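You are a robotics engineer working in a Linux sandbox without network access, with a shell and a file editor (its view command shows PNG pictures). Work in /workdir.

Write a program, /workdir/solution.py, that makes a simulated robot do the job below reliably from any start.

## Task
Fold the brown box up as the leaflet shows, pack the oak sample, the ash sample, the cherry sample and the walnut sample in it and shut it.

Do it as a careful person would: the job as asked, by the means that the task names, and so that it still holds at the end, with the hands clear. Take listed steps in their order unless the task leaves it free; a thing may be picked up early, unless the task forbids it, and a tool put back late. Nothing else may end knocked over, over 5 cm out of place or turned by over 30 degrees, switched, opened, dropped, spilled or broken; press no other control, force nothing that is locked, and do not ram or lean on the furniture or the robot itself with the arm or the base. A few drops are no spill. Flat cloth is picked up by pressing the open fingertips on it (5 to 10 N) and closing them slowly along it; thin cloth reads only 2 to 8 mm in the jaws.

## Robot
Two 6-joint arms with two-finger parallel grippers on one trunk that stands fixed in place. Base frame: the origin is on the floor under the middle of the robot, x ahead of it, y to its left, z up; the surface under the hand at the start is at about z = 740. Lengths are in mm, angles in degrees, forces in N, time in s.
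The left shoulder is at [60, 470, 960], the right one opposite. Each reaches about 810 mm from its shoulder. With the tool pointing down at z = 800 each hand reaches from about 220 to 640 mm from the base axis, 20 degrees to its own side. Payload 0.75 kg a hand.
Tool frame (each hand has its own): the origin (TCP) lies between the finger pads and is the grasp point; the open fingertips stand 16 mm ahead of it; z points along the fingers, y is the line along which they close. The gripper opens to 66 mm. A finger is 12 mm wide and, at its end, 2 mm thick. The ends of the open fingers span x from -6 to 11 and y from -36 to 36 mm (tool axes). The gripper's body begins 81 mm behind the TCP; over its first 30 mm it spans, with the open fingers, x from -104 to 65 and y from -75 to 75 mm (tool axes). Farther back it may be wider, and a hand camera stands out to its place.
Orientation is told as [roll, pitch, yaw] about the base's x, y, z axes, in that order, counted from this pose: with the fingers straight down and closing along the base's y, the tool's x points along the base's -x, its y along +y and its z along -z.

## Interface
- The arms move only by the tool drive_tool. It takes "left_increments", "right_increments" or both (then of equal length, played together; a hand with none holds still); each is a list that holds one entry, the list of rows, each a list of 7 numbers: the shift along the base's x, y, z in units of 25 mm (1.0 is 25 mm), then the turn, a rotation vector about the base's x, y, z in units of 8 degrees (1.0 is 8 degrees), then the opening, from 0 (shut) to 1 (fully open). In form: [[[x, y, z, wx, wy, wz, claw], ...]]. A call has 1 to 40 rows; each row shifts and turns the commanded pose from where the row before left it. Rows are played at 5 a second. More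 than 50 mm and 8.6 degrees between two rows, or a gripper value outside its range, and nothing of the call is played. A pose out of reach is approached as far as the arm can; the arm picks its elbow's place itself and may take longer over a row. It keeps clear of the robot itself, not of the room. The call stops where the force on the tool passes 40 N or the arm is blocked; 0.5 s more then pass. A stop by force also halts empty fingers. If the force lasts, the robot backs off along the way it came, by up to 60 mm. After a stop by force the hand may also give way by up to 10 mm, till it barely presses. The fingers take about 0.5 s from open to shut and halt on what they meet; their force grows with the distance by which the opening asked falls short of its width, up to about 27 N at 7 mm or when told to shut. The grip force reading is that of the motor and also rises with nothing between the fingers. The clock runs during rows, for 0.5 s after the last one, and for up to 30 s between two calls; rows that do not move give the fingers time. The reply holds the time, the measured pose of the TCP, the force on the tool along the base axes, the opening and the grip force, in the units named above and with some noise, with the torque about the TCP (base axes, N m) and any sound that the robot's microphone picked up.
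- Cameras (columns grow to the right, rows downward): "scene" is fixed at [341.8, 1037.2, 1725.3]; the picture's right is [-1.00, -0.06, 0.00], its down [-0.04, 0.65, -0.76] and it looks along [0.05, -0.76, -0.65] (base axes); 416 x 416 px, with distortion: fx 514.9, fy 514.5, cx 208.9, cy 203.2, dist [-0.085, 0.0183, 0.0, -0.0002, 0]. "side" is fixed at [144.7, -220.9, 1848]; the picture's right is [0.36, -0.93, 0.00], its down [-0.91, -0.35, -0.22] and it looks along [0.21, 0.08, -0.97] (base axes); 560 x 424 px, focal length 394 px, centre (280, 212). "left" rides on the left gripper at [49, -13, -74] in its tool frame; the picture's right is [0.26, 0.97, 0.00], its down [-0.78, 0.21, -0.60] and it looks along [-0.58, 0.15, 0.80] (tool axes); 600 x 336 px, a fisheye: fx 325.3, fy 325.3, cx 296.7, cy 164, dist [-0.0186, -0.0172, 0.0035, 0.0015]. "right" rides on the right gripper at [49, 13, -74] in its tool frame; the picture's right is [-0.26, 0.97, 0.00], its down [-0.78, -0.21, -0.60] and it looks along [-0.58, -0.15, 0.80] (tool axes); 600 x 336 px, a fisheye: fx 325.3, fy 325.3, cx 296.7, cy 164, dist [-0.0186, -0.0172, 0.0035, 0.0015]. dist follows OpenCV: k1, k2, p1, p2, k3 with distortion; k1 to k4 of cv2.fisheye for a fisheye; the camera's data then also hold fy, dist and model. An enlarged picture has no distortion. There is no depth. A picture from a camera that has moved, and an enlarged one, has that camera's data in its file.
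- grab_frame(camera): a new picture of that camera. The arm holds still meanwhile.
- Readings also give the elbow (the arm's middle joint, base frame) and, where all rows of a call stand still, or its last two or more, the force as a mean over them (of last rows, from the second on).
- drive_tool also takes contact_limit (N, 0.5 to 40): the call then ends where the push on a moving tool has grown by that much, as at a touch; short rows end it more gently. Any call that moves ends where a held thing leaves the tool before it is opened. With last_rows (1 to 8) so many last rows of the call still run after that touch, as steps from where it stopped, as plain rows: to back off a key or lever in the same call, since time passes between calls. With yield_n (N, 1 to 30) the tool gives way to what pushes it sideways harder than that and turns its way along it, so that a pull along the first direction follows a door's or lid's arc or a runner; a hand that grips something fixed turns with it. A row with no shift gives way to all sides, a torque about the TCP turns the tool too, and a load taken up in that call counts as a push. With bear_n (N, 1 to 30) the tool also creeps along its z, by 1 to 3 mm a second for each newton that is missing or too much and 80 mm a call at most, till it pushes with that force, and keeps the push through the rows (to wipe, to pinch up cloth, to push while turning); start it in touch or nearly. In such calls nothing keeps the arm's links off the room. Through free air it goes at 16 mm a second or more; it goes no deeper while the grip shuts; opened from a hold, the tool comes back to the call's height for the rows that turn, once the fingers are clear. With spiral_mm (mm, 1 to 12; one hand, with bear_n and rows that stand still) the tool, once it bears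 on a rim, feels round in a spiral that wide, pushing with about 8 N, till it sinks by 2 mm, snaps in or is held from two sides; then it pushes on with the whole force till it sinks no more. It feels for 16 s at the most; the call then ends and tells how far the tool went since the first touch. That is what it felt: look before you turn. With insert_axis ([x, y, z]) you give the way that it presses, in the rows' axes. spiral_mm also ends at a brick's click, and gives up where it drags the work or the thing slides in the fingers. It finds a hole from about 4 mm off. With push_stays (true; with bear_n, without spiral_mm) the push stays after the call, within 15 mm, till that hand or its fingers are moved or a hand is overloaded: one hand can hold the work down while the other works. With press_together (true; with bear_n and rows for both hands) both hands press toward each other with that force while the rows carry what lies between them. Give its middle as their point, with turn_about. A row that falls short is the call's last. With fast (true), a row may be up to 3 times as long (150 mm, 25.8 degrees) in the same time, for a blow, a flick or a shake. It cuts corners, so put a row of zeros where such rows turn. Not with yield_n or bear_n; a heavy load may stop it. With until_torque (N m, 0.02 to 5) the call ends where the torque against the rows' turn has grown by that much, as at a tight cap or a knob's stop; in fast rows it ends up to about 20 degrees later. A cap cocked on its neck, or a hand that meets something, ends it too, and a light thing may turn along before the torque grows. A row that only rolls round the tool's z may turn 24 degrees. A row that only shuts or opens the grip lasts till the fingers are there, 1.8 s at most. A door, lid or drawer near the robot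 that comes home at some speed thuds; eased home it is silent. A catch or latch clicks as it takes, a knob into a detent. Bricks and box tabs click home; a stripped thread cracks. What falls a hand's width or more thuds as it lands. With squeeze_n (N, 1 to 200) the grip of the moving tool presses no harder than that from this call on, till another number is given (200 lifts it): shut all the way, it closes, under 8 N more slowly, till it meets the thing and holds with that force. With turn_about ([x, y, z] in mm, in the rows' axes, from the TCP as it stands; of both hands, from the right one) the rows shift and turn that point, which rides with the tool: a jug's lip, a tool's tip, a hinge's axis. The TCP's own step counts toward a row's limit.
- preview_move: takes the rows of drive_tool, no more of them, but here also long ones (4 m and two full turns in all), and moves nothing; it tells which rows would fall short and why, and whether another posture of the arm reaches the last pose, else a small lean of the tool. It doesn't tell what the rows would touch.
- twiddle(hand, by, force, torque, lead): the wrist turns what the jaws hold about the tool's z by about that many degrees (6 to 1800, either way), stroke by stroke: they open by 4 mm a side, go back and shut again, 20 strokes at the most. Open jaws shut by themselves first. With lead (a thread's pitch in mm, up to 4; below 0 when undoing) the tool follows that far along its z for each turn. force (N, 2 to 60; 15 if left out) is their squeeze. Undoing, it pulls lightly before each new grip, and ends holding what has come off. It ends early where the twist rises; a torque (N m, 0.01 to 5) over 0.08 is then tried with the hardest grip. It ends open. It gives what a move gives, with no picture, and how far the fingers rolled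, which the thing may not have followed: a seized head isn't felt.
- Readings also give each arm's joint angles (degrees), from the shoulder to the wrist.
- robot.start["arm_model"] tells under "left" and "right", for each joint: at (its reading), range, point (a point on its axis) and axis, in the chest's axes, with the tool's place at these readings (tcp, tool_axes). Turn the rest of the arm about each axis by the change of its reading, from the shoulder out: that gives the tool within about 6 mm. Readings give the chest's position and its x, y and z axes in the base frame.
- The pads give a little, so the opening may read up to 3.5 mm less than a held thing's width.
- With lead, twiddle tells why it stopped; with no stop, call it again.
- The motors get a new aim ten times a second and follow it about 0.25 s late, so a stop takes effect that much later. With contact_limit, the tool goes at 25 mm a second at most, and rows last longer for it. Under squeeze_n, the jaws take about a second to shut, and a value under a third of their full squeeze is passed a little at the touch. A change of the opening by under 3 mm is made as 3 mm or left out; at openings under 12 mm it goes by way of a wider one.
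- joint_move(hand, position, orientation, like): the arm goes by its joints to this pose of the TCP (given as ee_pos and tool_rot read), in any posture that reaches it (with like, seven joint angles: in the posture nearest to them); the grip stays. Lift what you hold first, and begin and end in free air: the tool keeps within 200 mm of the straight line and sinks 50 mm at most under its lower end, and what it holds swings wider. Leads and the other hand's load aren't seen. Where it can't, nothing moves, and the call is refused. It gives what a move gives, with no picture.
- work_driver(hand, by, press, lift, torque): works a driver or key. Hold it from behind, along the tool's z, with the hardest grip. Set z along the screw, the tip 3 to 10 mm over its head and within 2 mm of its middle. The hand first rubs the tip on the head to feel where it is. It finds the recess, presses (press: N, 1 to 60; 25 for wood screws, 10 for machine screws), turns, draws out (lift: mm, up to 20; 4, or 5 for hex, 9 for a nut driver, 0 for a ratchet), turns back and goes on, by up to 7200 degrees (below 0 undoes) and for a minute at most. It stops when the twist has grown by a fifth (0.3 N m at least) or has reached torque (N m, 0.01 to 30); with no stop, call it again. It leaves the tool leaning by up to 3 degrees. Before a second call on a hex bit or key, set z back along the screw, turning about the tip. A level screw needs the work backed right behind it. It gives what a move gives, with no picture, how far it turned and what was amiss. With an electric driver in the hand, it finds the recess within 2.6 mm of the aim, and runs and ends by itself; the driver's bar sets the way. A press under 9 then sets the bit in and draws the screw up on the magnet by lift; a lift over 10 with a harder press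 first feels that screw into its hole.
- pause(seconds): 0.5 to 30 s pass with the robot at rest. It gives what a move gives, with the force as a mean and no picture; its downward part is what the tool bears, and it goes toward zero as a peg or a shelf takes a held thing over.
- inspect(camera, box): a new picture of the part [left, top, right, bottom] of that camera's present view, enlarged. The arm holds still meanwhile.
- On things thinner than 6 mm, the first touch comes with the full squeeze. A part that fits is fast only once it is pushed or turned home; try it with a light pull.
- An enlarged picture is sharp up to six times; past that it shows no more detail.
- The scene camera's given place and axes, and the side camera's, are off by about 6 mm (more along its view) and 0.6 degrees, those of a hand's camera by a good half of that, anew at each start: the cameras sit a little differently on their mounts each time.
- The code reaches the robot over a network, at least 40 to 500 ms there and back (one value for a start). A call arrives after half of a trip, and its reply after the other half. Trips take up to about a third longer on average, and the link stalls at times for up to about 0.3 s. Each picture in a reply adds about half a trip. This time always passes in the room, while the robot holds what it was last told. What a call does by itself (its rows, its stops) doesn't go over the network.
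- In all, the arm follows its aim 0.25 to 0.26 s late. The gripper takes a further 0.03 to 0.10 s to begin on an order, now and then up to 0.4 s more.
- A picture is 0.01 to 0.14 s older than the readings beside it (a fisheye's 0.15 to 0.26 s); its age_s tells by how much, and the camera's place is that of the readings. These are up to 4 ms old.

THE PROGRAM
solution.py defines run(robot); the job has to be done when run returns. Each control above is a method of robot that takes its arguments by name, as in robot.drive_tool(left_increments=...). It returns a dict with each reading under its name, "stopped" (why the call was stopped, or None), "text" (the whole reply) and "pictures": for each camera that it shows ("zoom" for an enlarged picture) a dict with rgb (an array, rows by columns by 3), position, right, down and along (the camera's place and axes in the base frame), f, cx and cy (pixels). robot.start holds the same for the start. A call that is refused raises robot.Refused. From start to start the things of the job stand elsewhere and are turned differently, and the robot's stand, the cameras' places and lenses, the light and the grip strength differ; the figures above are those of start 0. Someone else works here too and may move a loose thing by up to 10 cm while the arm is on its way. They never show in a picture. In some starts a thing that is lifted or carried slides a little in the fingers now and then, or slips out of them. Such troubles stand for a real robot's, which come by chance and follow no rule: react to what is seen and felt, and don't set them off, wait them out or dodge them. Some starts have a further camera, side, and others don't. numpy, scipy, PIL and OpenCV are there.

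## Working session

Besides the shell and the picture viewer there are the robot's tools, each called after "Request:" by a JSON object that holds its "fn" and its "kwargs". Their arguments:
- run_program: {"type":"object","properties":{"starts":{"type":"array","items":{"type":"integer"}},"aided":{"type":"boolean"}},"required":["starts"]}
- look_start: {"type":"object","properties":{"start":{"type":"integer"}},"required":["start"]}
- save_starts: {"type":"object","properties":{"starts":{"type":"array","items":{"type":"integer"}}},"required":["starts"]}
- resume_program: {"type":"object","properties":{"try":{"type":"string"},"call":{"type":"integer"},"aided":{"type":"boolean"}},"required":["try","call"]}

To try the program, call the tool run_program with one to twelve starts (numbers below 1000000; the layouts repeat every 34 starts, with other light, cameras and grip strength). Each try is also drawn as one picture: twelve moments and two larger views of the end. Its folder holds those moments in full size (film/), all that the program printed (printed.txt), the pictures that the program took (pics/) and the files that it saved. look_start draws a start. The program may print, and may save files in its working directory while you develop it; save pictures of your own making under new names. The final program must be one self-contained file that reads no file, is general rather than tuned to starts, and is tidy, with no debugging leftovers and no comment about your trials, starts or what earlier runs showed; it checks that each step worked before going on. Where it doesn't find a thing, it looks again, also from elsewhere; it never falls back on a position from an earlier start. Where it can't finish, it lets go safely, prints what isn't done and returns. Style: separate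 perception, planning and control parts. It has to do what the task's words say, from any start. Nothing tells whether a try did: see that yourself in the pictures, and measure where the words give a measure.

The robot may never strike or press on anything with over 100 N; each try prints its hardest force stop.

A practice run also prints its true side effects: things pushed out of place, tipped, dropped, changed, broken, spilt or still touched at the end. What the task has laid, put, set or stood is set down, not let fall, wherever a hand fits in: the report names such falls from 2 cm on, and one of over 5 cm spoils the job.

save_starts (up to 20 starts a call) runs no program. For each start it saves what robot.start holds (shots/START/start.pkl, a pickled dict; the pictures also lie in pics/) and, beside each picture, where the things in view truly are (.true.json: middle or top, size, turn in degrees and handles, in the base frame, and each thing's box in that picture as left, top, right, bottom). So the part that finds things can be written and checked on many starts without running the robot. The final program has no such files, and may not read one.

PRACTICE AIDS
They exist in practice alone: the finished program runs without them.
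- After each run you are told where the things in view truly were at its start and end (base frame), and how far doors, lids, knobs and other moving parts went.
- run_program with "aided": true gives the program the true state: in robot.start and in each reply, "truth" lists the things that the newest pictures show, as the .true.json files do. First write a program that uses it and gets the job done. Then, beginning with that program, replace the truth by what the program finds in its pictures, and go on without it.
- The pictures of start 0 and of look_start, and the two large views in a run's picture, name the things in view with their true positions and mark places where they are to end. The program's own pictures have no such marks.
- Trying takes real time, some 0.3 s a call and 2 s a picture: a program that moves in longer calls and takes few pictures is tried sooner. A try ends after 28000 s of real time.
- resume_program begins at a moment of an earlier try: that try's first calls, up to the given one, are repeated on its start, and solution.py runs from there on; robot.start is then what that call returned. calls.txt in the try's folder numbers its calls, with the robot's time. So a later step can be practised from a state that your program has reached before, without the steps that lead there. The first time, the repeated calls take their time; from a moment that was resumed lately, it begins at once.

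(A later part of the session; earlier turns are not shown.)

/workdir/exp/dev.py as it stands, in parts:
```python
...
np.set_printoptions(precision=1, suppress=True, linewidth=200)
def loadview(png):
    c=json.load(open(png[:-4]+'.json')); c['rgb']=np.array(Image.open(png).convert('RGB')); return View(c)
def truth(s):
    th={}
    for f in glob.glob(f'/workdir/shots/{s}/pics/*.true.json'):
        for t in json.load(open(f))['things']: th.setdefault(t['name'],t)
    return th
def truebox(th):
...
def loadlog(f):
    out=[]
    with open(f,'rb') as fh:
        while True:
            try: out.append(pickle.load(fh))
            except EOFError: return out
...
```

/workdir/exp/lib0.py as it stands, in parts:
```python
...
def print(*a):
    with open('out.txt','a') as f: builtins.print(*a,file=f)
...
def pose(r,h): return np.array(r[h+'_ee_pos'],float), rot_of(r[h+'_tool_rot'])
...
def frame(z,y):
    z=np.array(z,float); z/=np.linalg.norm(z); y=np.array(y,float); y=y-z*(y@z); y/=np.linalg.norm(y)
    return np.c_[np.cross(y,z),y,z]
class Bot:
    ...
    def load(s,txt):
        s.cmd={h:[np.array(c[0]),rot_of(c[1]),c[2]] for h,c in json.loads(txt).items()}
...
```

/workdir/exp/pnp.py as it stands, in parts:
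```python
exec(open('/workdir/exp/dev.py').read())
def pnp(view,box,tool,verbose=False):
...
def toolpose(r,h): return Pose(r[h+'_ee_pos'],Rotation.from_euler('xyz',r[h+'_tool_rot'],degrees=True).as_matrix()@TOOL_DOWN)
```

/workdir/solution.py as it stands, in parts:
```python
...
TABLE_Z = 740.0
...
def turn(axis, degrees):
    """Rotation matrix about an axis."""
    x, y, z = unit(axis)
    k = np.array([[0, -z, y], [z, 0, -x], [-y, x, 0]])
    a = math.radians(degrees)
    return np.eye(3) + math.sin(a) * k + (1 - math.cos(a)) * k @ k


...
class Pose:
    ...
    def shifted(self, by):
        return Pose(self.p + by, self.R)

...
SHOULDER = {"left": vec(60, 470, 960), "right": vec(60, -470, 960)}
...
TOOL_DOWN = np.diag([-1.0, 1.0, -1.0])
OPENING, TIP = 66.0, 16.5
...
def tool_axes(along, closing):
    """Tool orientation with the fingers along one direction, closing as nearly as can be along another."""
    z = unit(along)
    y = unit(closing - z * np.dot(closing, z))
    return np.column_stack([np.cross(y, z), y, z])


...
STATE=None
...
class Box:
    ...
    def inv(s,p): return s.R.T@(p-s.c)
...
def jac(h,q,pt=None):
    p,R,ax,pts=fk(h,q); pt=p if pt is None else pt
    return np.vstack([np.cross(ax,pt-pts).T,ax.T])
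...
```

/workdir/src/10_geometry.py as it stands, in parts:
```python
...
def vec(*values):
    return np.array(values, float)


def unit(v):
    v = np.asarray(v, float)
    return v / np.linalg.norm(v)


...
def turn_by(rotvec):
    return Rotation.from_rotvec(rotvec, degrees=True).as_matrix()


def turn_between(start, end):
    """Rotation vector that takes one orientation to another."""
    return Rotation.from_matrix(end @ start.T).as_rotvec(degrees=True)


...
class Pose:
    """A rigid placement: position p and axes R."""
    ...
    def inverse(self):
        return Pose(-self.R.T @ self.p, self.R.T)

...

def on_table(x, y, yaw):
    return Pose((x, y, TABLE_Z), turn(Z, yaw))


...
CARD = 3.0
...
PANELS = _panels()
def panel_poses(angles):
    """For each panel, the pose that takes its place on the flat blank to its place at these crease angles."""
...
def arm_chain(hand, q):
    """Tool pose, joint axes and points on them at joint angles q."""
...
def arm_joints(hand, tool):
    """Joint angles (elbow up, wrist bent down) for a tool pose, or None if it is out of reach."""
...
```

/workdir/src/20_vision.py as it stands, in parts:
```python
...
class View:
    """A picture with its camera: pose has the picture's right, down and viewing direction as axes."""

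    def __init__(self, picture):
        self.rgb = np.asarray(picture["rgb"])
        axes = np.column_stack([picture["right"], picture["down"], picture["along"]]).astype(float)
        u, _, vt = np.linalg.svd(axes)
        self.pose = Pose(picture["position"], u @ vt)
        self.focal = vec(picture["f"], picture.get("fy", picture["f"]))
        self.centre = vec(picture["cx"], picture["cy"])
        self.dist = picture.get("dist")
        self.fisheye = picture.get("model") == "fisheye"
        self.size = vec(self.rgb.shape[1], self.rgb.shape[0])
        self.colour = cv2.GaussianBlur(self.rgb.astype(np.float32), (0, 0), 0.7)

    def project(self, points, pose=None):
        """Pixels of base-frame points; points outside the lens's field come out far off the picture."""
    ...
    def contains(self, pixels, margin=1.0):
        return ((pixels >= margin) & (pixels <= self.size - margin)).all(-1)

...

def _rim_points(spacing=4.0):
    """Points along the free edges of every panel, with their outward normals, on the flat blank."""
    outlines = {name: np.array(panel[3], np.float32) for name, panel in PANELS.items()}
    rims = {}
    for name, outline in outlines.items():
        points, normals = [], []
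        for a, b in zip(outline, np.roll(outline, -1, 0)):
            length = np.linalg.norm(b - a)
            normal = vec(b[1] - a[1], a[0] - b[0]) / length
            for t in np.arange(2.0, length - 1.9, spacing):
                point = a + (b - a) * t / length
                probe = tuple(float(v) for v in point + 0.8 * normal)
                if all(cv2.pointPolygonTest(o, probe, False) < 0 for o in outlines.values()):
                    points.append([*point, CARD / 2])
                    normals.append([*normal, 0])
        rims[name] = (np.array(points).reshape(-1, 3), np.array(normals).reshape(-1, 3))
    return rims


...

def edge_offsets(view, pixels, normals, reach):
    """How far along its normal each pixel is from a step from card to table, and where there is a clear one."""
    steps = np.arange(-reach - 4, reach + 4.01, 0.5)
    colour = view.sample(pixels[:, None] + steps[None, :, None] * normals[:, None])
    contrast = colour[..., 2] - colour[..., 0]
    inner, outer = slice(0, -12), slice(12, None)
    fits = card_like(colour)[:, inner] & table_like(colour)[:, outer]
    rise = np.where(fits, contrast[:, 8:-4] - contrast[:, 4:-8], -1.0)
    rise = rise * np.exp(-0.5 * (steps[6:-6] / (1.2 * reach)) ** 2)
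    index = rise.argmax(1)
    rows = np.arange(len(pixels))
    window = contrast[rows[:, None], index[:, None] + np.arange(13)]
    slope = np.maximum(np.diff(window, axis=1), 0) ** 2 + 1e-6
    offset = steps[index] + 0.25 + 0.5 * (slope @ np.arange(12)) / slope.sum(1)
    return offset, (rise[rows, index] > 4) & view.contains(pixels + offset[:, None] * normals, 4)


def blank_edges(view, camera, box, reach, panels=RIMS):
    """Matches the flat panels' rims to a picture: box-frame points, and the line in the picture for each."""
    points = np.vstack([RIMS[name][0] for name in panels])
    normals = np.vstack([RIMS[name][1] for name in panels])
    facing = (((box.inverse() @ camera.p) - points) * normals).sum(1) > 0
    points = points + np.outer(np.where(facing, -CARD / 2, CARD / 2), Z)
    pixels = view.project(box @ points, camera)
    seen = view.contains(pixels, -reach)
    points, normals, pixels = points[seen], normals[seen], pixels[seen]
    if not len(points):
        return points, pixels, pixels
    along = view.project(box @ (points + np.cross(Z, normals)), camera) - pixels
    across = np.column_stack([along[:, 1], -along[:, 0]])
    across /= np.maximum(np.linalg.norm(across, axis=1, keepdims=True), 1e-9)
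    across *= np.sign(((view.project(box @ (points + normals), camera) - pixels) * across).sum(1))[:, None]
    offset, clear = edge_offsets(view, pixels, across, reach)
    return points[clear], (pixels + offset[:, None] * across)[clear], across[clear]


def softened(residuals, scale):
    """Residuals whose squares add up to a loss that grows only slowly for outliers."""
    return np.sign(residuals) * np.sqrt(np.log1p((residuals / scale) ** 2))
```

View /tmp/m.png

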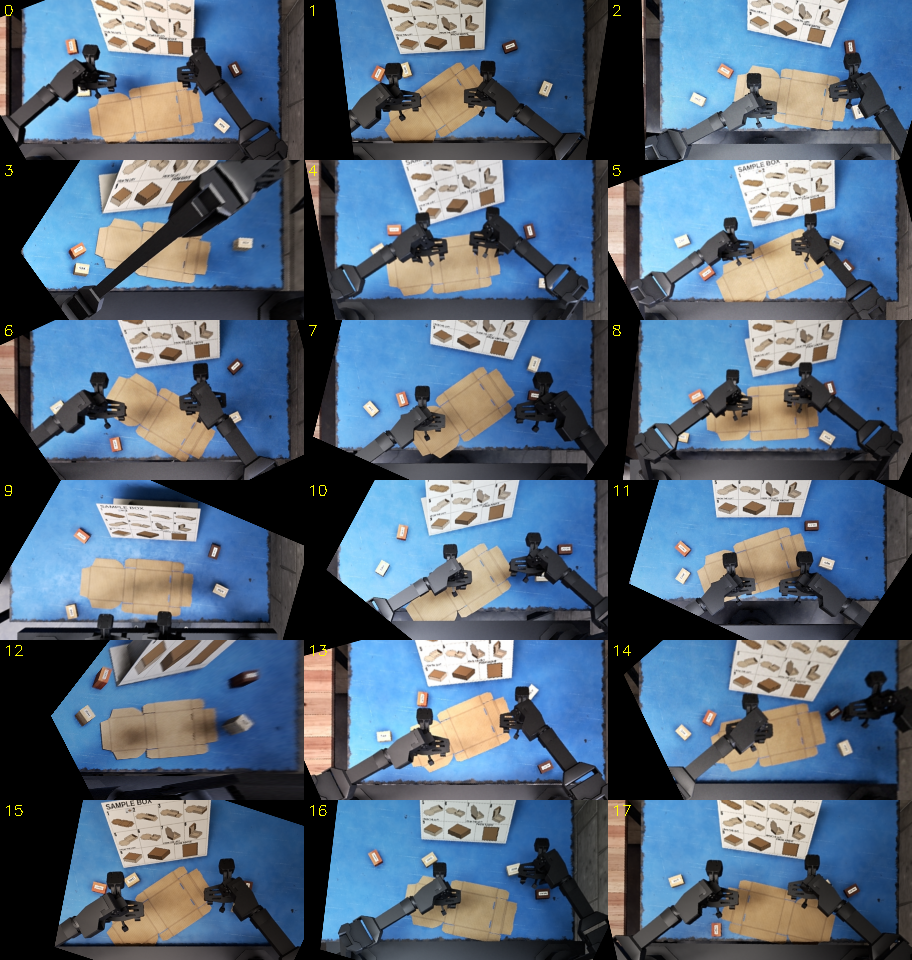

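```bash
cd /workdir; python3 - <<'E'
s=open('src/20_vision.py').read()
s=s.replace('''    def __init__(self, picture):
        self.rgb''','''    def __init__(self, picture, name, joints=None):
        self.name, self.joints = name, joints
        self.rgb''')
a=s.index('def _rim_points'); b=s.index('def edge_offsets')
s=s[:a]+'''def _rim(outline, spacing=4.0):
    """Points round a panel on both its faces, and the way that its edge runs at each."""
    points, runs = [], []
    for a, b in zip(outline, np.roll(outline, -1, 0)):
        count = max(1, int(np.linalg.norm(b - a) / spacing))
        points += [a + (b - a) * i / count for i in range(count)]
        runs += [unit(b - a) * (i > 0) for i in range(count)]
    points, runs = np.array(points), np.column_stack([runs, np.zeros(len(runs))])
    return np.array([np.column_stack([points, np.full(len(points), z)]) for z in (0, CARD)]), np.array([runs, runs])


RIMS = {name: _rim(np.array(panel[3], float)) for name, panel in PANELS.items()}


def silhouette(view, camera, angles, scale=1, panels=PANELS):
    """Mask of the box in a picture; the camera's pose is given in the box's frame."""
    mask = np.zeros((view.size[::-1] * scale).astype(int), np.uint8)
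    poses = panel_poses(angles)
    for name in panels:
        pixels = view.project(poses[name] @ RIMS[name][0], camera)
        pixels = pixels[:, (pixels[..., 0] > -1e3).all(0)]
        if pixels.shape[1] > 2:
            pixels = np.round((np.clip(pixels, -3e3, 3e3) * scale - 0.5) * 8).astype(np.int32)
            for face in (pixels[0], pixels[1], (pixels[0] + pixels[1]) // 2):
                cv2.fillPoly(mask, [face], 1, shift=3)
    return mask


'''+s[b:]
a=s.index('def blank_edges'); b=s.index('def softened')
s=s[:a]+'''def outline_points(view, camera, angles, panels):
    """Points of these panels that lie on the box's outline in a picture, with pixels and outward normals."""
    poses = panel_poses(angles)
    points = np.vstack([(poses[name] @ RIMS[name][0]).reshape(-1, 3) for name in panels])
    runs = np.vstack([RIMS[name][1].reshape(-1, 3) @ poses[name].R.T for name in panels])
    pixels = view.project(points, camera)
    along = view.project(points + runs, camera) - pixels
    length = np.linalg.norm(along, axis=1)
    keep = view.contains(pixels, 8) & (length > 0.05) & (length < 20)
    points, pixels = points[keep], pixels[keep]
    across = along[keep][:, ::-1] * vec(1, -1) / length[keep, None]
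    mask = silhouette(view, camera, angles, 3)

    def covered(distance):
        columns, rows = ((pixels + distance * across) * 3).astype(int).T
        return mask[rows, columns] > 0

    ahead = ~covered(0.6) & ~covered(4) & covered(-4)
    behind = ~covered(-0.6) & ~covered(-4) & covered(4)
    across[behind] *= -1
    return points[ahead | behind], pixels[ahead | behind], across[ahead | behind]


'''+s[b:]
s+='''

class Survey:
    """A Kalman filter over the joints' reading errors, the cameras' mounting errors and the box's place."""

    SLOTS = {"left": slice(0, 12), "right": slice(12, 24), "scene": slice(24, 30), "side": slice(30, 36)}
    BOX = slice(36, 39)
    PICTURE_NOISE = np.diag(vec(0.6, 0.6, 0.6, 0.12, 0.12, 0.12) ** 2)

    def __init__(self):
        arm = [0.8, 0.8, 0.8, 2.0, 2.0, 2.0] + [2.5] * 3 + [0.35] * 3
        fixed = [7.0] * 3 + [0.7] * 3
        self.state = np.zeros(39)
        self.spread = np.diag(np.square(arm * 2 + fixed * 2 + [0.0] * 3))
        self.angles = {}

    @property
    def box(self):
        return on_table(*self.state[self.BOX])

    def offsets(self, hand):
        return self.state[self.SLOTS[hand]][:6]

    def unsettle(self, mm, degrees, box=None):
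        """The box may have moved by about so much, from where it was or from a new guess."""
        if box is not None:
            self.state[self.BOX] = (*box.p[:2], box.yaw)
        self.spread[self.BOX, self.BOX] += np.diag(vec(mm, mm, degrees) ** 2)

    def camera(self, view, state=None):
        """Where the camera truly was."""
        errors = (self.state if state is None else state)[self.SLOTS[view.name]]
        if view.joints is None:
            return nudged(view.pose, errors)
        mount = arm_chain(view.name, view.joints)[0].inverse() @ view.pose
        return arm_chain(view.name, view.joints + errors[:6])[0] @ nudged(mount, errors[6:])

    def camera_in_box(self, view, state=None):
        state = self.state if state is None else state
        return on_table(*state[self.BOX]).inverse() @ self.camera(view, state)

    def absorb(self, view, panels=PANELS):
        """Fits the outline of these panels to a picture and learns from it. Tells whether it fitted."""
        guess = self.camera_in_box(view)
        moved = [self.camera_in_box(view, self.state + 0.01 * e) for e in np.eye(len(self.state))]
        slope = np.array([np.r_[m.p - guess.p, turn_between(guess.R, m.R)] for m in moved]).T / 0.01
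        expected = slope @ self.spread @ slope.T + self.PICTURE_NOISE
        root = np.linalg.cholesky(expected)
        x = np.zeros(6)
        for reach in (36, 24, 16, 10, 6, 4, 3):
            points, pixels, normals = outline_points(view, nudged(guess, root @ x), self.angles, panels)
            if len(points) < 25:
                return False
            offset, clear = edge_offsets(view, pixels, normals, reach)
            if clear.sum() < 25:
                return False
            points, normals, found = points[clear], normals[clear], (pixels + offset[:, None] * normals)[clear]

            def misfit(x):
                gaps = ((view.project(points, nudged(guess, root @ x)) - found) * normals).sum(1)
                return np.r_[0.5 * softened(gaps, max(0.7, reach / 5)), x]

            fit = least_squares(misfit, x, max_nfev=20)
            x = fit.x
        self.quality = (clear.sum(), len(clear), np.median(np.abs(fit.fun[:-6])) * 1.4, np.linalg.norm(x))
        if np.median(np.abs(fit.fun[:-6])) > 0.4 or np.linalg.norm(x) > 7:
            return False
        gain = self.spread @ slope.T @ np.linalg.inv(expected)
        self.state = self.state + gain @ root @ x
        self.spread = self.spread - gain @ (expected - root @ np.linalg.inv(fit.jac.T @ fit.jac) @ root.T) @ gain.T
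        return True
'''
open('src/20_vision.py','w').write(s)
s=open('src/10_geometry.py').read()
s=s.replace('''def on_table(''','''def nudged(pose, by):
    """The pose shifted by the first three numbers and turned about its own origin by the last three."""
    return Pose(pose.p + by[:3], turn_by(by[3:]) @ pose.R)


def on_table(''')
open('src/10_geometry.py','w').write(s)
s=open('exp/dev.py').read()
s=s.replace("return View(c)","return View(c,png.split('_')[-1][:-4],joints)").replace("def loadview(png):","def loadview(png,joints=None):")
open('exp/dev.py','w').write(s)
E
cat > /tmp/a.py <<'E'
exec(open('/workdir/exp/pnp.py').read())
import time
np.set_printoptions(precision=2, suppress=True, linewidth=200)
print(os.listdir('runs/012_start8/pics')[:4], os.listdir('runs/012_start0'))
for s in (8,0):
    d=f'runs/012_start{s}'; L=loadlog(d+'/log.pkl'); B=truebox(truth(s))
    S=Survey(); S.unsettle(8,1.5,on_table(B.p[0]+6,B.p[1]-5,B.yaw+1))
    for f in sorted(glob.glob(d+'/pics/*left.png')):
        c=json.load(open(f[:-4]+'.json'))
        r=min(L,key=lambda l:np.linalg.norm(toolpose(l[1],'left')@vec(49,-13,-74)-c['position']))[1]
        if np.linalg.norm(toolpose(r,'left')@vec(49,-13,-74)-c['position'])>3: continue
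        v=loadview(f,arm_joints('left',toolpose(r,'left'))); t=time.time()
        ok=S.absorb(v); print(ok,np.array(S.quality),S.state[:12],S.state[36:]-[*B.p[:2],B.yaw],round(time.time()-t,2))
    print(np.sqrt(np.diag(S.spread))[:12])
E
timeout 200 python3 /tmp/a.py
```

```text
['014_left.png', '007_left.json', '060_left.json', '024_left.png'] ['.link', 'solution.py', 'printed.txt', 'pics', 'log.pkl']Traceback (most recent call last):
  File "/tmp/a.py", line 13, in <module>
    ok=S.absorb(v); print(ok,np.array(S.quality),S.state[:12],S.state[36:]-[*B.p[:2],B.yaw],round(time.time()-t,2))
  File "/workdir/src/20_vision.py", line 218, in absorb
    points, pixels, normals = outline_points(view, nudged(guess, root @ x), self.angles, panels)
                              ~~~~~~~~~~~~~~^^^^^^^^^^^^^^^^^^^^^^^^^^^^^^^^^^^^^^^^^^^^^^^^^^^^
  File "/workdir/src/20_vision.py", line 152, in outline_points
    mask = silhouette(view, camera, angles, 3)
  File "/workdir/src/20_vision.py", line 120, in silhouette
    cv2.fillPoly(mask, [face], 1, shift=3)
    ~~~~~~~~~~~~^^^^^^^^^^^^^^^^^^^^^^^^^^
cv2.error: OpenCV(4.12.0) /io/opencv/modules/imgproc/src/drawing.cpp:2426: error: (-215:Assertion failed) p.checkVector(2, CV_32S) > 0 in function 'fillPoly'
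```

```bash
cd /workdir; sed -i 's/cv2.fillPoly(mask, \[face\], 1, shift=3)/cv2.fillPoly(mask, [np.ascontiguousarray(face)], 1, shift=3)/' src/20_vision.py; timeout 200 python3 /tmp/a.py
```

```text
['014_left.png', '007_left.json', '060_left.json', '024_left.png'] ['.link', 'solution.py', 'printed.txt', 'pics', 'log.pkl']
True [174.   249.     0.08   1.17] [ 0.07 -0.04 -0.22  1.65 -0.4  -0.38 -0.29 -0.41 -0.26  0.02  0.04  0.02] [ 3.03 -0.76  1.31] 0.11
True [131.   219.     0.08   2.04] [-0.48 -0.1  -0.18  1.51  0.08 -1.95 -0.25 -2.63 -0.64  0.4  -0.04  0.1 ] [ 0.93 -1.03  0.17] 0.11
True [168.   258.     0.14   0.8 ] [-0.49 -0.02 -0.24  1.51  0.07 -1.99  0.04 -2.76 -0.8   0.39 -0.05  0.1 ] [ 1.04 -0.9   0.15] 0.1
True [152.   206.     0.07   0.87] [-0.54  0.05 -0.31  1.53  0.04 -2.17 -0.05 -2.72 -1.31  0.32 -0.02  0.11] [ 1.04 -0.87  0.  ] 0.1
True [181.   249.     0.23   0.59] [-0.52  0.   -0.35  1.51  0.11 -2.12 -0.32 -2.95 -0.76  0.31 -0.01  0.11] [ 1.32 -0.89  0.02] 0.11
True [242.   340.     0.1    0.48] [-0.52  0.04 -0.42  1.49  0.14 -2.13 -0.37 -3.01 -0.55  0.3  -0.02  0.12] [ 1.57 -1.13  0.  ] 0.12
True [ 86.   177.     0.14   0.77] [-0.53  0.05 -0.33  1.52  0.03 -2.1  -0.22 -3.05 -1.19  0.29 -0.01  0.12] [ 1.34 -1.1   0.03] 0.1
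True [103.   168.     0.14   0.95] [-0.53  0.01 -0.25  1.52  0.03 -2.1  -0.1  -2.79 -1.37  0.35 -0.02  0.11] [ 1.03 -0.59  0.04] 0.1
True [127.   201.     0.07   0.39] [-0.53  0.01 -0.26  1.53  0.04 -2.11 -0.12 -2.8  -1.38  0.34 -0.01  0.11] [ 1.   -0.63  0.05] 0.1
True [162.   233.     0.1    0.73] [-0.52  0.02 -0.28  1.53  0.05 -2.08 -0.21 -2.94 -1.31  0.33 -0.    0.11] [ 1.05 -0.8   0.07] 0.11
True [131.   180.     0.08   0.83] [-0.52 -0.01 -0.23  1.52  0.03 -2.03 -0.26 -3.01 -1.45  0.34  0.02  0.11] [ 0.99 -0.7   0.09] 0.11
True [152.  205.    0.1   0.4] [-0.51 -0.04 -0.19  1.52  0.02 -2.02 -0.25 -2.98 -1.37  0.35  0.02  0.11] [ 0.94 -0.62  0.1 ] 0.1
True [256.   359.     0.12   0.9 ] [-0.51 -0.01 -0.22  1.5   0.03 -2.02 -0.15 -2.97 -1.29  0.35  0.    0.11] [ 1.08 -0.74  0.1 ] 0.11
True [ 76.   153.     0.08   0.43] [-0.51 -0.02 -0.21  1.5   0.01 -2.01 -0.17 -2.98 -1.28  0.34  0.01  0.11] [ 1.09 -0.74  0.1 ] 0.09
True [145.   232.     0.14   1.02] [-0.5  -0.06 -0.14  1.49  0.   -2.01 -0.17 -2.88 -1.31  0.37  0.02  0.11] [ 0.97 -0.48  0.1 ] 0.1
True [221.   295.     0.09   0.77] [-0.5  -0.08 -0.11  1.47 -0.01 -2.01 -0.14 -2.87 -1.18  0.37  0.01  0.11] [ 1.01 -0.42  0.1 ] 0.1
True [214.   351.     0.18   0.39] [-0.5  -0.09 -0.12  1.47 -0.01 -2.02 -0.16 -2.87 -1.09  0.37  0.01  0.11] [ 1.05 -0.44  0.09] 0.1
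True [227.   318.     0.11   0.9 ] [-0.5  -0.08 -0.11  1.49 -0.   -2.   -0.03 -2.93 -1.18  0.36 -0.02  0.11] [ 0.92 -0.41  0.11] 0.12
True [197.   304.     0.11   0.76] [-0.5  -0.1  -0.08  1.49 -0.01 -1.98 -0.03 -2.96 -1.2   0.37 -0.01  0.11] [ 0.85 -0.28  0.13] 0.12
True [221.   303.     0.12   0.46] [-0.5  -0.11 -0.07  1.49 -0.01 -1.98 -0.04 -2.96 -1.19  0.37 -0.02  0.11] [ 0.84 -0.23  0.13] 0.12
True [300.   394.     0.11   0.86] [-0.5  -0.1  -0.08  1.49  0.   -1.99 -0.07 -2.98 -1.17  0.37 -0.01  0.11] [ 0.85 -0.24  0.12] 0.13
True [133.   256.     0.13   0.47] [-0.5  -0.1  -0.09  1.49 -0.   -1.99 -0.11 -2.97 -1.17  0.37 -0.    0.11] [ 0.88 -0.28  0.12] 0.11
True [383.   469.     0.14   0.48] [-0.5  -0.09 -0.1   1.5   0.   -2.   -0.11 -2.96 -1.14  0.37 -0.01  0.11] [ 0.92 -0.31  0.12] 0.13
[0.49 0.11 0.16 0.05 0.07 0.36 0.29 0.37 0.45 0.04 0.05 0.34]
True [142.   142.     0.09   2.2 ] [ 0.27  0.34 -0.06 -2.75  0.73  0.57 -0.43 -1.   -0.22 -0.12 -0.03  0.  ] [1.59 5.29 1.54] 0.12
True [131.   232.     0.1    1.05] [ 0.09  0.21  0.1  -2.91  0.77 -0.3  -0.57 -1.16  0.1  -0.   -0.1   0.03] [0.37 7.32 0.8 ] 0.11
True [ 99.   221.     0.13   1.69] [ 0.15  0.26 -0.09 -2.74  1.03 -0.34 -3.56 -1.33  0.88  0.03 -0.29  0.05] [2.4  6.6  0.67] 0.12
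True [ 84.   184.     0.13   0.79] [ 0.16  0.22 -0.07 -2.7   1.03 -0.31 -3.84 -1.27  0.88  0.01 -0.25  0.05] [2.43 6.5  0.72] 0.11
True [121.   217.     0.19   1.54] [ 0.16  0.24 -0.2  -2.67  1.2  -0.29 -4.09 -1.53  1.25  0.06 -0.29  0.05] [2.71 6.18 0.78] 0.1
True [ 89.   178.     0.08   0.48] [ 0.15  0.24 -0.26 -2.69  1.25 -0.32 -4.16 -1.64  1.53  0.05 -0.29  0.05] [2.92 6.1  0.74] 0.1
True [143.   297.     0.09   0.74] [ 0.15  0.21 -0.22 -2.68  1.22 -0.31 -4.23 -1.6   1.56  0.07 -0.26  0.05] [2.91 6.1  0.77] 0.12
True [150.   217.     0.23   0.74] [ 0.16  0.27 -0.3  -2.7   1.25 -0.31 -4.37 -1.74  1.39  0.05 -0.24  0.05] [2.97 6.03 0.74] 0.11
True [133.   275.     0.09   0.49] [ 0.17  0.25 -0.29 -2.7   1.25 -0.29 -4.49 -1.75  1.39  0.06 -0.21  0.05] [2.95 6.   0.75] 0.1
True [102.   157.     0.09   0.2 ] [ 0.16  0.25 -0.29 -2.7   1.25 -0.3  -4.48 -1.76  1.45  0.05 -0.22  0.05] [2.97 5.97 0.75] 0.09
True [ 99.   158.     0.1    0.75] [ 0.16  0.27 -0.31 -2.71  1.26 -0.29 -4.5  -1.81  1.33  0.05 -0.2   0.05] [3.06 5.9  0.76] 0.09
True [171.   290.     0.16   1.34] [ 0.17  0.23 -0.28 -2.69  1.29 -0.26 -4.36 -1.68  1.67  0.08 -0.25  0.05] [2.88 6.09 0.8 ] 0.12
True [ 81.   224.     0.12   0.51] [ 0.17  0.23 -0.3  -2.7   1.3  -0.27 -4.38 -1.65  1.68  0.08 -0.24  0.05] [2.96 6.11 0.79] 0.11
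True [142.   267.     0.17   1.13] [ 0.18  0.25 -0.31 -2.7   1.3  -0.25 -4.36 -1.64  1.61  0.08 -0.24  0.05] [2.87 6.06 0.8 ] 0.1
True [212.   323.     0.16   0.76] [ 0.18  0.28 -0.35 -2.71  1.31 -0.25 -4.34 -1.77  1.57  0.06 -0.24  0.05] [2.95 6.06 0.79] 0.11
True [130.   189.     0.16   0.47] [ 0.19  0.28 -0.35 -2.71  1.31 -0.25 -4.37 -1.75  1.55  0.07 -0.24  0.05] [2.9  6.06 0.78] 0.11
True [101.   284.     0.15   0.66] [ 0.18  0.27 -0.33 -2.71  1.3  -0.26 -4.32 -1.75  1.6   0.07 -0.25  0.05] [2.89 6.09 0.79] 0.11
True [ 88.   167.     0.2    0.37] [ 0.19  0.27 -0.33 -2.71  1.3  -0.26 -4.32 -1.77  1.6   0.06 -0.25  0.05] [2.89 6.07 0.79] 0.1
True [141.   258.     0.18   0.87] [ 0.18  0.27 -0.33 -2.7   1.3  -0.26 -4.31 -1.75  1.55  0.07 -0.25  0.05] [2.86 6.06 0.79] 0.11
True [ 97.   197.     0.09   0.45] [ 0.18  0.27 -0.33 -2.7   1.3  -0.27 -4.26 -1.76  1.55  0.07 -0.26  0.05] [2.84 6.07 0.79] 0.11
True [ 86.   184.     0.16   0.88] [ 0.18  0.26 -0.31 -2.69  1.29 -0.28 -4.27 -1.74  1.53  0.07 -0.26  0.05] [2.81 6.12 0.79] 0.11
True [122.   241.     0.12   0.79] [ 0.17  0.25 -0.3  -2.69  1.28 -0.28 -4.33 -1.75  1.51  0.07 -0.25  0.05] [2.79 6.13 0.79] 0.11
True [161.   217.     0.17   1.46] [ 0.17  0.23 -0.26 -2.67  1.27 -0.29 -4.23 -1.78  1.6   0.06 -0.27  0.05] [2.69 6.21 0.8 ] 0.12
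[0.52 0.11 0.17 0.05 0.09 0.36 0.27 0.39 0.47 0.05 0.05 0.34]
```

```bash
cd /workdir; cat > src/50_control.py <<'E'


# ======================================================================================
# Control
# ======================================================================================

class Trouble(Exception):
    """A step did not come off."""


class Arm:
    """One arm. Turns true tool poses into orders that allow for its sag, friction and softness."""

    FRICTION = vec(0.25, 0.66, 0.36, 0.08, 0.0, 0.26)
    GIVE = np.degrees(1 / vec(43, 265, 227, 78, 37, 10.4))
    TRAIL = vec(0.25, 0.0, 0.0, 0.05, 0.45, 0.2)

    def __init__(self, hand, survey, reading):
        self.hand, self.survey = hand, survey
        self.note(reading)
        self.opening = min(OPENING, self.width)
        self.heading = np.zeros(6)
        self.goal = self.joints
        self.order = self.joints + self.sag(self.joints)
        self.aim = Aim(self.tool, self.opening)

    def note(self, reading):
        R = Rotation.from_euler("xyz", reading[self.hand + "_tool_rot"], degrees=True).as_matrix() @ TOOL_DOWN
        listed = np.delete(np.array(reading[self.hand + "_joint angles"], float), 2)
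        exact = arm_joints(self.hand, Pose(reading[self.hand + "_ee_pos"], R))
        self.joints = exact if exact is not None and np.abs(exact - listed).max() < 1 else listed
        self.width = reading[self.hand + "_gripper_width"]
        self.force = np.array(reading[self.hand + "_contact_force"], float)

    @property
    def tool(self):
        return arm_chain(self.hand, self.joints + self.survey.offsets(self.hand))[0]

    def sag(self, q):
        tool, _, points = arm_chain(self.hand, q)
        elbow, wrist, hand = (np.linalg.norm((p - points[0])[:2]) for p in (points[2], points[3], tool @ (-110 * Z)))
        return vec(0, -(0.9 * elbow + 0.9 * wrist + 1.9 * hand) / 1000, -0.2, 0, 0, 0)

    def bend(self, q, aim):
        """How far beyond the goal the joints have to be told to go, to push as wanted."""
        tool, axes, points = arm_chain(self.hand, q)
        return self.GIVE * (np.cross(axes, (tool @ aim.at - points) / 1000) @ aim.push)

    def solve(self, tool):
        q = arm_joints(self.hand, tool)
        if q is None:
            raise Trouble(f"the {self.hand} hand cannot reach {np.round(tool.p)}")
        return q - self.survey.offsets(self.hand)

    def rows(self, aims):
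        """Rows for drive_tool that pass through these aims, one row each."""
        rows = []
        for aim in aims:
            goal = self.solve(aim.tool)
            step = goal - self.goal
            self.heading = np.clip(self.heading + step / 0.15, -1, 1)
            order = goal + self.sag(goal) + self.FRICTION * self.heading + self.bend(goal, aim)
            rows.append(self.row(order + self.TRAIL * step * (aim is not aims[-1]), aim.opening))
            self.goal, self.aim = goal, aim
        return rows

    def row(self, order, opening):
        before, after = arm_chain(self.hand, self.order)[0], arm_chain(self.hand, order)[0]
        shift, spin = after.p - before.p, turn_between(before.R, after.R)
        share = min(1.0, 49.5 / max(np.linalg.norm(shift), 1e-9), 8.5 / max(np.linalg.norm(spin), 1e-9))
        if share < 1:
            order = arm_joints(self.hand, nudged(before, share * np.r_[shift, spin]))
        self.order, self.opening = order, opening
        return [float(v) for v in (*(share * shift / 25), *(share * spin / 8), np.clip(opening / OPENING, 0, 1))]

    def anchor(self):
        """At rest in free air, the joints show where the standing order truly lies."""
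        self.order = self.joints + self.sag(self.joints) + self.FRICTION * self.heading
        self.goal = self.joints

    def halted(self):
        """After a stop, the robot's own aim is where the tool stands."""
        self.order, self.goal, self.heading = self.joints, self.joints, np.zeros(6)
        self.aim = Aim(self.tool, self.opening)


class Rig:
    """Both arms and the cameras."""

    def __init__(self, robot):
        self.robot, self.survey = robot, Survey()
        self.arms = {hand: Arm(hand, self.survey, robot.start) for hand in SHOULDER}
        self.reply = robot.start

    def play(self, ways, rest=1, **options):
        """Plays a list of aims for each arm that is to move, together. Tells whether it ran to its end."""
        count = max(len(aims) for aims in ways.values()) + rest
        rows = {arm: arm.rows(aims + [aims[-1].copy() for _ in range(count - len(aims))]) for arm, aims in ways.items()}
        for first in range(0, count, 40):
            self.reply = self.robot.drive_tool(
                **{arm.hand + "_increments": [r[first:first + 40]] for arm, r in rows.items()}, **options)
            for arm in self.arms.values():
                arm.note(self.reply)
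            if self.reply["stopped"]:
                for arm in ways:
                    arm.halted()
                return False
        return True

    def move(self, arm, *aims, speed=1.0, **options):
        return self.play({arm: straight(arm.aim, aims, speed)}, **options)

    def settle(self, *arms, within=1.2):
        """Takes out what is left of the error, in free air."""
        for _ in range(3):
            off = [arm for arm in arms if distance(arm.tool, arm.aim.tool) > within]
            if not off:
                return
            for arm in off:
                arm.anchor()
            self.play({arm: [arm.aim] for arm in off})

    def travel(self, goals):
        """Takes hands through free air to these aims."""
        self.play({arm: detour(arm.hand, arm.aim, aim) for arm, aim in goals.items()}, rest=2)
        for arm in goals:
            arm.anchor()

    def look(self, camera):
        picture = self.robot.grab_frame(camera=camera)["pictures"][camera]
        return View(picture, camera, self.arms[camera].joints if camera in self.arms else None)
E
cat > src/40_planning.py <<'E'


# ======================================================================================
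# Planning
# ======================================================================================

class Aim:
    """A tool pose with the opening, and a push (base axes, N) that a point of the tool is to exert."""

    def __init__(self, tool, opening, push=(0, 0, 0), at=(0, 0, TIP)):
        self.tool, self.opening = tool, float(opening)
        self.push, self.at = np.array(push, float), np.array(at, float)

    def copy(self, opening=None, push=None, shift=(0, 0, 0)):
        return Aim(self.tool.shifted(shift), self.opening if opening is None else opening,
                   self.push if push is None else push, self.at)

    def placed(self, frame):
        return Aim(frame @ self.tool, self.opening, frame.R @ self.push, self.at)

    def toward(self, other, t):
        tool = nudged(self.tool, t * np.r_[other.tool.p - self.tool.p, turn_between(self.tool.R, other.tool.R)])
        return Aim(tool, *(a + t * (b - a) for a, b in
                           ((self.opening, other.opening), (self.push, other.push), (self.at, other.at))))


def distance(a, b):
    """How far two tool poses are apart, with a degree counted as a millimetre and a half."""
    return math.hypot(np.linalg.norm(a.p - b.p), 1.5 * np.linalg.norm(turn_between(a.R, b.R)))


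def straight(start, aims, speed=1.0):
    """One aim for each row, along straight pieces, with a gentle start and end."""
    aims = [start, *aims]
    lengths = [max(np.linalg.norm(b.tool.p - a.tool.p) / 12, np.linalg.norm(turn_between(a.tool.R, b.tool.R)) / 4,
                   abs(b.opening - a.opening) / 25, np.linalg.norm(b.push - a.push) / 7, 1e-3) / speed
               for a, b in zip(aims, aims[1:])]
    marks = np.r_[0, np.cumsum(lengths)]
    places = np.interp(eased(marks[-1]) * marks[-1], marks, np.arange(len(aims)))
    return [aims[i].toward(aims[i + 1], s - i) for s in places for i in [min(int(s), len(aims) - 2)]]


def eased(rows):
    """Shares of a way at the end of each row, for a way that takes so many rows at full speed."""
    steps = np.ones(math.ceil(rows) + (rows > 2))
    if rows > 2:
        steps[[0, -1]] = 0.5
    return np.cumsum(steps) / steps.sum()


# Outermost points of the gripper with its cameras, in the tool's frame.
HULL = np.array([(x, s * y, z) for s in (1, -1) for x, y, z in
                 [(6, 36, 17), (-6, 36, 17), (20, 76, -72), (-20, 76, -72), (20, 76, -100), (-20, 76, -100),
                  (65, 28, -66), (65, 28, -88), (-60, 25, -115), (-113, 25, -115), (-113, 25, -158)]], float)


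def detour(hand, start, end, clearance=95.0):
    """A way through free air: up, across by the joints and down."""
    def raised(aim):
        return aim.copy(shift=Z * max(0.0, TABLE_Z + clearance - (aim.tool @ HULL)[:, 2].min()), push=(0, 0, 0))

    first, last = raised(start), raised(end)
    q0, q1 = arm_joints(hand, first.tool), arm_joints(hand, last.tool)
    if q0 is None or q1 is None:
        raise Trouble(f"the {hand} hand has no way to {np.round(end.tool.p)}")
    across = [raised(Aim(arm_chain(hand, q0 + t * (q1 - q0))[0], first.opening + t * (last.opening - first.opening)))
              for t in np.linspace(0, 1, 13)[1:]]
    return straight(start, [first, *across, end], speed=1.8)
E
cat > exp/lib1.py <<'E'

import builtins, signal, pickle, base64, traceback
np.set_printoptions(precision=1, suppress=True, linewidth=200)
def _dog(*a): raise SystemExit('watchdog')
signal.signal(signal.SIGALRM,_dog); signal.alarm(2400)
def print(*a):
    with open('out.txt','a') as f: builtins.print(*a,file=f)
def dump(rig,tag,extra=None):
    st=dict(survey={k:v for k,v in rig.survey.__dict__.items()},extra=extra,arms={h:dict(order=a.order,goal=a.goal,heading=a.heading,opening=a.opening,aim=(a.aim.tool.p,a.aim.tool.R,a.aim.opening,a.aim.push,a.aim.at)) for h,a in rig.arms.items()})
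    rig.reply=rig.robot.pause(seconds=0.5)
    builtins.print('CMD',tag,rig.reply['clock'],base64.b64encode(pickle.dumps(st)).decode(),file=open('state.txt','a'))
def restore(robot):
    robot.start=robot.pause(seconds=0.5)
    rig=Rig(robot); st=pickle.loads(base64.b64decode(STATE)); rig.survey.__dict__.update(st['survey']); rig.extra=st['extra']
    for h,a in rig.arms.items():
        d=st['arms'][h]; p,R,*rest=d.pop('aim'); a.__dict__.update(d); a.aim=Aim(Pose(p,R),*rest)
    return rig
def angles(r):
    return ' '.join(f"{''.join(w[0] for w in t['name'].split()[2:])}={t['now']:.0f}" for t in r.get('truth',[]) if 'now' in t and abs(t['now'])>1)+' '+' '.join(f"box{[int(x) for x in t['centre']]} {t['yaw']:.0f}/{t.get('tilt')}" for t in r.get('truth',[]) if t['name']=='brown box')
def true_box(r):
    t=[t for t in r['truth'] if t['name']=='brown box'][0]; return on_table(*t['centre'][:2],t['yaw'])
_cams={}
def zoom(rig,cam,P,half):
    if cam not in _cams: _cams[cam]=rig.look(cam)
    c=_cams[cam]; u,v=c.project(np.array(P,float)); W,H=c.size
    hh=min(half*c.focal[0]/np.linalg.norm(P-c.pose.p),H/2); hw=hh*W/H
    u=np.clip(u,hw,W-hw); v=np.clip(v,hh,H-hh)
    return rig.robot.inspect(camera=cam,box=[float(x) for x in (u-hw,v-hh,u+hw,v+hh)])
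def st(rig,tag,*arms):
    B=rig.survey.box.inverse(); s=tag
    for a in arms:
        s+=f" {a.hand[0]} at{B@(a.tool@a.aim.at)} err{B.R@(a.tool@a.aim.at-a.aim.tool@a.aim.at)} r{B.R@turn_between(a.aim.tool.R,a.tool.R)} F{B.R@a.force} w{a.width}"
    print(s,angles(rig.reply),('STOP '+str(rig.reply['stopped'])) if rig.reply.get('stopped') else '',' '.join(l for l in rig.reply.get('text','').split('\n') if 'sound' in l.lower() or 'click' in l.lower() or 'short' in l.lower()))
_play=Rig.play
def _logged(self,ways,*a,**k):
    ok=_play(self,ways,*a,**k)
    with open('log.pkl','ab') as f: pickle.dump(({h:dict(order=a.order,goal=a.goal,heading=a.heading,joints=a.joints,push=a.aim.push,at=a.aim.at,moved=a in ways) for h,a in self.arms.items()},{a:v for a,v in self.reply.items() if a!='pictures'}),f)
    if not ok: print('STOPPED',self.reply['stopped'])
    return ok
Rig.play=_logged
def natural(hand,p,lean=0,spin=0,side=0):
    d=np.array(p)-SHOULDER[hand]; az=math.degrees(math.atan2(d[1],d[0]))
    return Pose(p,turn(Z,az)@turn(X,side)@turn(Y,-lean)@turn(Z,spin)@TOOL_DOWN)
def peek(rig,arm,target,dist,lean,spin,side):
    T=natural(arm.hand,target,lean,spin,side); look=T.R@vec(-.58,0,.8)
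    return Aim(T.shifted(-look*dist-T.R@vec(49,0,-74)),OPENING)
def park(hand): return Aim(arm_chain(hand,vec(5,-15,105,0,90,0))[0],OPENING)
def calibrate(rig):
    S=rig.survey; L,R=rig.arms['left'],rig.arms['right']
    for dist,lean,spin,side in ((300,-15,0,0),(260,0,75,-20),(260,0,-75,20),(280,-30,0,25)):
        rig.travel({L:peek(rig,L,S.box@vec(0,190,0),dist,lean,spin,side),R:peek(rig,R,S.box@vec(0,-90,0),dist,lean,-spin,-side)})
        st(rig,'cal',L,R)
        for h in SHOULDER:
            print(h,S.absorb(rig.look(h)),np.array(S.quality))
    print(S.state[:12],S.state[12:24],S.state[36:])
E
cat > exp/mk.py <<'E'
import sys,glob,re
state=None
if len(sys.argv)>2:
    d=glob.glob(f'/workdir/runs/{int(sys.argv[2]):03d}_*'+(f'start{sys.argv[4]}' if len(sys.argv)>4 else ''))[0]
    L=[l for l in open(d+'/state.txt') if l.split()[1]==sys.argv[3]][-1].split()
    t=float(L[2]); state=L[3]
    calls=[l.split() for l in open(d+'/calls.txt')]
    c=min((c for c in calls if c[0].isdigit()),key=lambda c:abs(float(c[1])-t+0.1))
    print('resume',d.split('/')[-1],c,t)
open('/workdir/solution.py','w').write(''.join(open(f).read() for f in sorted(glob.glob('/workdir/src/*.py')))+f'STATE={state!r}\n'+open('/workdir/exp/lib1.py').read()+''.join(open(f'/workdir/exp/{n}.py').read() for n in sys.argv[1].split('+')))
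E
cat > exp/e7.py <<'E'
def pinch_aim(C,u,flip,lean,roll,w,inner=-7,lift=0,push=0):
    """inner fingertip at C+inner*u on the card; w = gap that is assumed; """
    ax=np.cross(u,Z); R=turn(ax,roll)@turn(u,lean)@tool_axes(-Z,flip*u)
    at=vec(-5.5*np.sign(R[2,0])*min(1,abs(lean)/8),-flip*w/2,TIP)
    return Aim(Pose(C+inner*u+Z*(CARD+lift)-R@at,R),w,-Z*push,at)
def run(robot):
    rig=Rig(robot); S=rig.survey; L,R=rig.arms['left'],rig.arms['right']
    S.unsettle(3,1,true_box(robot.start)); calibrate(rig)
    rig.travel({L:park('left')})
    zoom(rig,'side',S.box@vec(0,0,0),220)
    dump(rig,'cal')
    C,u=vec(86.5,0,0),X
    A=lambda *a,**k: pinch_aim(C,u,-1,15,*a,**k).placed(S.box)
    print(arm_joints('right',A(0,66).tool))
    rig.travel({R:A(-2.3,66,lift=15)}); st(rig,'hover',R); rig.settle(R); st(rig,'settled',R)
    print(S.absorb(rig.look('right')),np.array(S.quality),S.state[36:])
    rig.move(R,A(-2.3,66,lift=4)); rig.settle(R); st(rig,'low',R)
    for f in (5,10,15): rig.move(R,A(-2.3,66,push=f)); st(rig,f'press{f}',R)
    dump(rig,'press')
    rig.move(R,A(-2.3,66,push=15).copy(opening=45),squeeze_n=8,rest=5); st(rig,'squeeze',R)
    w=R.width; rig.look('right')
    for roll in (3,10,20,30,40):
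        rig.move(R,A(roll,w,push=15).copy(opening=45),speed=0.7); st(rig,f'roll{roll}',R)
    zoom(rig,'scene',S.box@vec(86,0,20),120)
    dump(rig,'rolled')
    rig.move(R,A(40,66,push=15),rest=3); st(rig,'open',R)
    rig.move(R,A(0,66,push=15)); st(rig,'back',R)
    dump(rig,'back')
E
python3 exp/mk.py e7; python3 - <<'E'
exec(open('/workdir/exp/dev.py').read())
src=open('/workdir/exp/lib1.py').read(); exec(src[src.index('def natural'):]); exec(open('/workdir/exp/e7.py').read())
B=truebox(truth(0))
for dist,lean,spin,side in ((300,-15,0,0),(260,0,75,-20),(260,0,-75,20),(280,-30,0,25)):
    for h,y,s in (('left',190,1),('right',-90,-1)):
        class a: hand=h
        T=peek(None,a,B@vec(0,y,0),dist,lean,s*spin,s*side).tool; print(h,T.p,arm_joints(h,T),(T@HULL).min(0),(T@HULL).max(0))
for fl in (1,-1):
  for lean in (-15,0,15): print(fl,lean,arm_joints('right',pinch_aim(vec(86.5,0,0),X,fl,lean,0,66).placed(B).tool),arm_joints('right',pinch_aim(vec(86.5,0,0),X,fl,lean,40,66).placed(B).tool))
print(park('left').tool.p, Arm.sag(a,vec(50,30,80,0,70,0)),Arm.sag(a,vec(50,54,40,0,70,0)),Arm.sag(a,vec(50,19,92,0,70,0)))
E
```

```text
left [266.1 200.5 932.7] [ 52.6  10.8 102.3   0.   81.9   0. ] [205.4  66.2 914.7] [ 377.2  253.8 1056.1]
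right [ 304.5 -196.   932.7] [48.3 15.6 95.2  0.  84.1  0. ] [ 247.3 -248.7  914.7] [ 423.   -67.4 1056.1]
left [260.4 131.4 899.6] [ 49.4  14.  105.8  22.5  63.2  61. ] [210.2  69.9 878.4] [ 412.4  228.6 1012.9]
right [ 303.9 -126.6  899.6] [45.3 18.6 98.7 22.1 65.5 62.3] [ 252.6 -231.1  878.4] [ 451.8  -67.7 1012.9]
left [334.4 188.  899.6] [ 55.8  14.  105.8 -22.5  63.2 -61. ] [208.3  54.1 878.4] [ 385.4  240.8 1012.9]
right [ 373.4 -188.6  899.6] [ 51.2  18.6  98.7 -22.1  65.5 -62.3] [ 255.4 -241.1  878.4] [ 427.8  -48.6 1012.9]
left [236.7 109.3 909.1] [ 69.7  37.9  70.3 -12.3 108.1  23.9] [169.  -65.6 877.8] [ 335.2  143.  1028.8]
right [ 281.9 -102.8  909.1] [ 64.5  43.9  59.2 -13.3 112.9  21.9] [ 219.2 -138.   877.8] [ 391.2   66.9 1028.8]
1 -15 None [ 62.3  53.3  70.2 -51.   57.2 178.3]
1 0 [ 48.1  65.3  38.4   0.   76.3 129.3] [  59.1   45.9   84.9  -57.7   35.8 -175.2]
1 15 [ 44.   56.7  57.   14.4  58.3 118.5] [  54.6   41.6   95.3  -78.4   15.7 -157.3]
-1 -15 None [ 62.3  53.3  70.2 -51.   57.2  -1.7]
-1 0 [ 48.1  65.3  38.4   0.   76.3 -50.7] [ 59.1  45.9  84.9 -57.7  35.8   4.8]
-1 15 [ 44.   56.7  57.   14.4  58.3 -61.5] [ 54.6  41.6  95.3 -78.4  15.7  22.7]
[ 339.2  445.6 1065.3] [ 0.  -1.5 -0.2  0.   0.   0. ] [ 0.  -1.9 -0.2  0.   0.   0. ] [ 0.  -1.4 -0.2  0.   0.   0. ]
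```

```bash
cd /workdir; sed -i 's/(280,-30,0,25)/(280,-25,0,-25)/; s/vec(0,190,0)/vec(0,220,0)/; s/vec(0,-90,0),dist/vec(0,-110,0),dist/' exp/lib1.py; sed -i 's/pinch_aim(C,u,-1,15,/pinch_aim(C,u,-1,5,/' exp/e7.py; python3 exp/mk.py e7
```

```text
(no output)
```

Request:
{"fn": "run_program", "kwargs": {"starts": [0], "aided": true}}

```text
start 0: the program ran to its end; ended at 62 s after 40 calls; force stops 0; side effects: sample box is still touched; picture: runs/013_start0/film.png
truly, at the start (base frame, mm): brown box middle [342.0, -49.0, 741.0], turned 9.0 degrees; oak sample middle [439.0, 334.0, 750.0], turned 92.0 degrees; brown box inside top [342.0, -47.0, 743.0], turned 9.0 degrees; ash sample middle [270.0, -350.0, 750.0], turned 50.0 degrees; cherry sample middle [660.0, 392.0, 750.0], turned 11.0 degrees; walnut sample middle [548.0, -415.0, 750.0], turned -151.0 degrees; brown box right lid wing middle [407.0, 195.0, 741.0], turned to 0.0 degrees (shut 90.0, open 0.0); brown box right back ear middle [435.0, 83.0, 741.0], turned to 0.0 degrees (shut 90.0, open 0.0); brown box lid middle [308.0, 177.0, 741.0], turned to 0.0 degrees (shut 90.0, open 0.0); brown box back wall middle [325.0, 66.0, 741.0], turned to -0.0 degrees (shut 90.0, open 0.0); brown box inner wall middle [369.0, -220.0, 741.0], turned to 0.0 degrees (shut 90.0, open 0.0); brown box wall top middle [365.0, -192.0, 741.0], turned to -0.0 degrees (shut 90.0, open 0.0); brown box front wall middle [360.0, -164.0, 741.0], turned to -0.0 degrees (shut 90.0, open 0.0); brown box right front ear middle [471.0, -148.0, 741.0], turned to -0.0 degrees (shut 90.0, open 0.0); brown box lid flap middle [291.0, 282.0, 741.0], turned to 0.0 degrees (shut 90.0, open 0.0); brown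 box right side middle [453.0, -32.0, 741.0], turned to 0.0 degrees (shut 90.0, open 0.0)
truly, at the end (base frame, mm): brown box middle [340.0, -53.0, 741.0], turned 8.0 degrees; oak sample middle [439.0, 334.0, 750.0], turned 92.0 degrees; brown box inside top [340.0, -51.0, 743.0], turned 8.0 degrees; ash sample middle [270.0, -350.0, 750.0], turned 50.0 degrees; cherry sample middle [660.0, 392.0, 750.0], turned 11.0 degrees; walnut sample middle [548.0, -415.0, 750.0], turned -151.0 degrees; brown box right side middle [450.0, -36.0, 742.0], turned to 1.1 degrees (shut 90.0, open 0.0); brown box right back ear middle [433.0, 78.0, 742.0], turned to 0.2 degrees (shut 90.0, open 0.0); brown box right front ear middle [467.0, -153.0, 742.0], turned to 0.0 degrees (shut 90.0, open 0.0); brown box back wall middle [323.0, 63.0, 741.0], turned to 0.1 degrees (shut 90.0, open 0.0); brown box front wall middle [357.0, -168.0, 742.0], turned to 0.2 degrees (shut 90.0, open 0.0); brown box wall top middle [361.0, -196.0, 742.0], turned to -0.0 degrees (shut 90.0, open 0.0); brown box inner wall middle [365.0, -224.0, 742.0], turned to -0.0 degrees (shut 90.0, open 0.0); brown box left side middle [229.0, -69.0, 742.0], turned to 0.0 degrees (shut 90.0, open 0.0); brown box right lid wing middle [407.0, 191.0, 742.0], turned to 0.1 degrees (shut 90.0, open 0.0); brown box left back ear middle [213.0, 46.0, 742.0], turned to 0.1 degrees (shut 90.0, open 0.0)
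truly, parts that move: brown box right lid wing turns from 90 (shut) to 0 (open) degrees: 0 at the start, 0 to 0.1 on the way, 0.1 at the end; brown box right back ear turns from 90 (shut) to 0 (open) degrees: 0 at the start, 0 to 0.2 on the way, 0.2 at the end; brown box lid turns from 90 (shut) to 0 (open) degrees: 0 at the start, 0 to 0 on the way, 0 at the end; brown box back wall turns from 90 (shut) to 0 (open) degrees: -0 at the start, -0 to 0.1 on the way, 0.1 at the end; brown box inner wall turns from 90 (shut) to 0 (open) degrees: 0 at the start, 0 to 0 on the way, -0 at the end; brown box wall top turns from 90 (shut) to 0 (open) degrees: -0 at the start, -0 to -0 on the way, -0 at the end; brown box front wall turns from 90 (shut) to 0 (open) degrees: -0 at the start, -0 to 0.2 on the way, 0.2 at the end; brown box right front ear turns from 90 (shut) to 0 (open) degrees: -0 at the start, -0 to -0 on the way, 0 at the end
```

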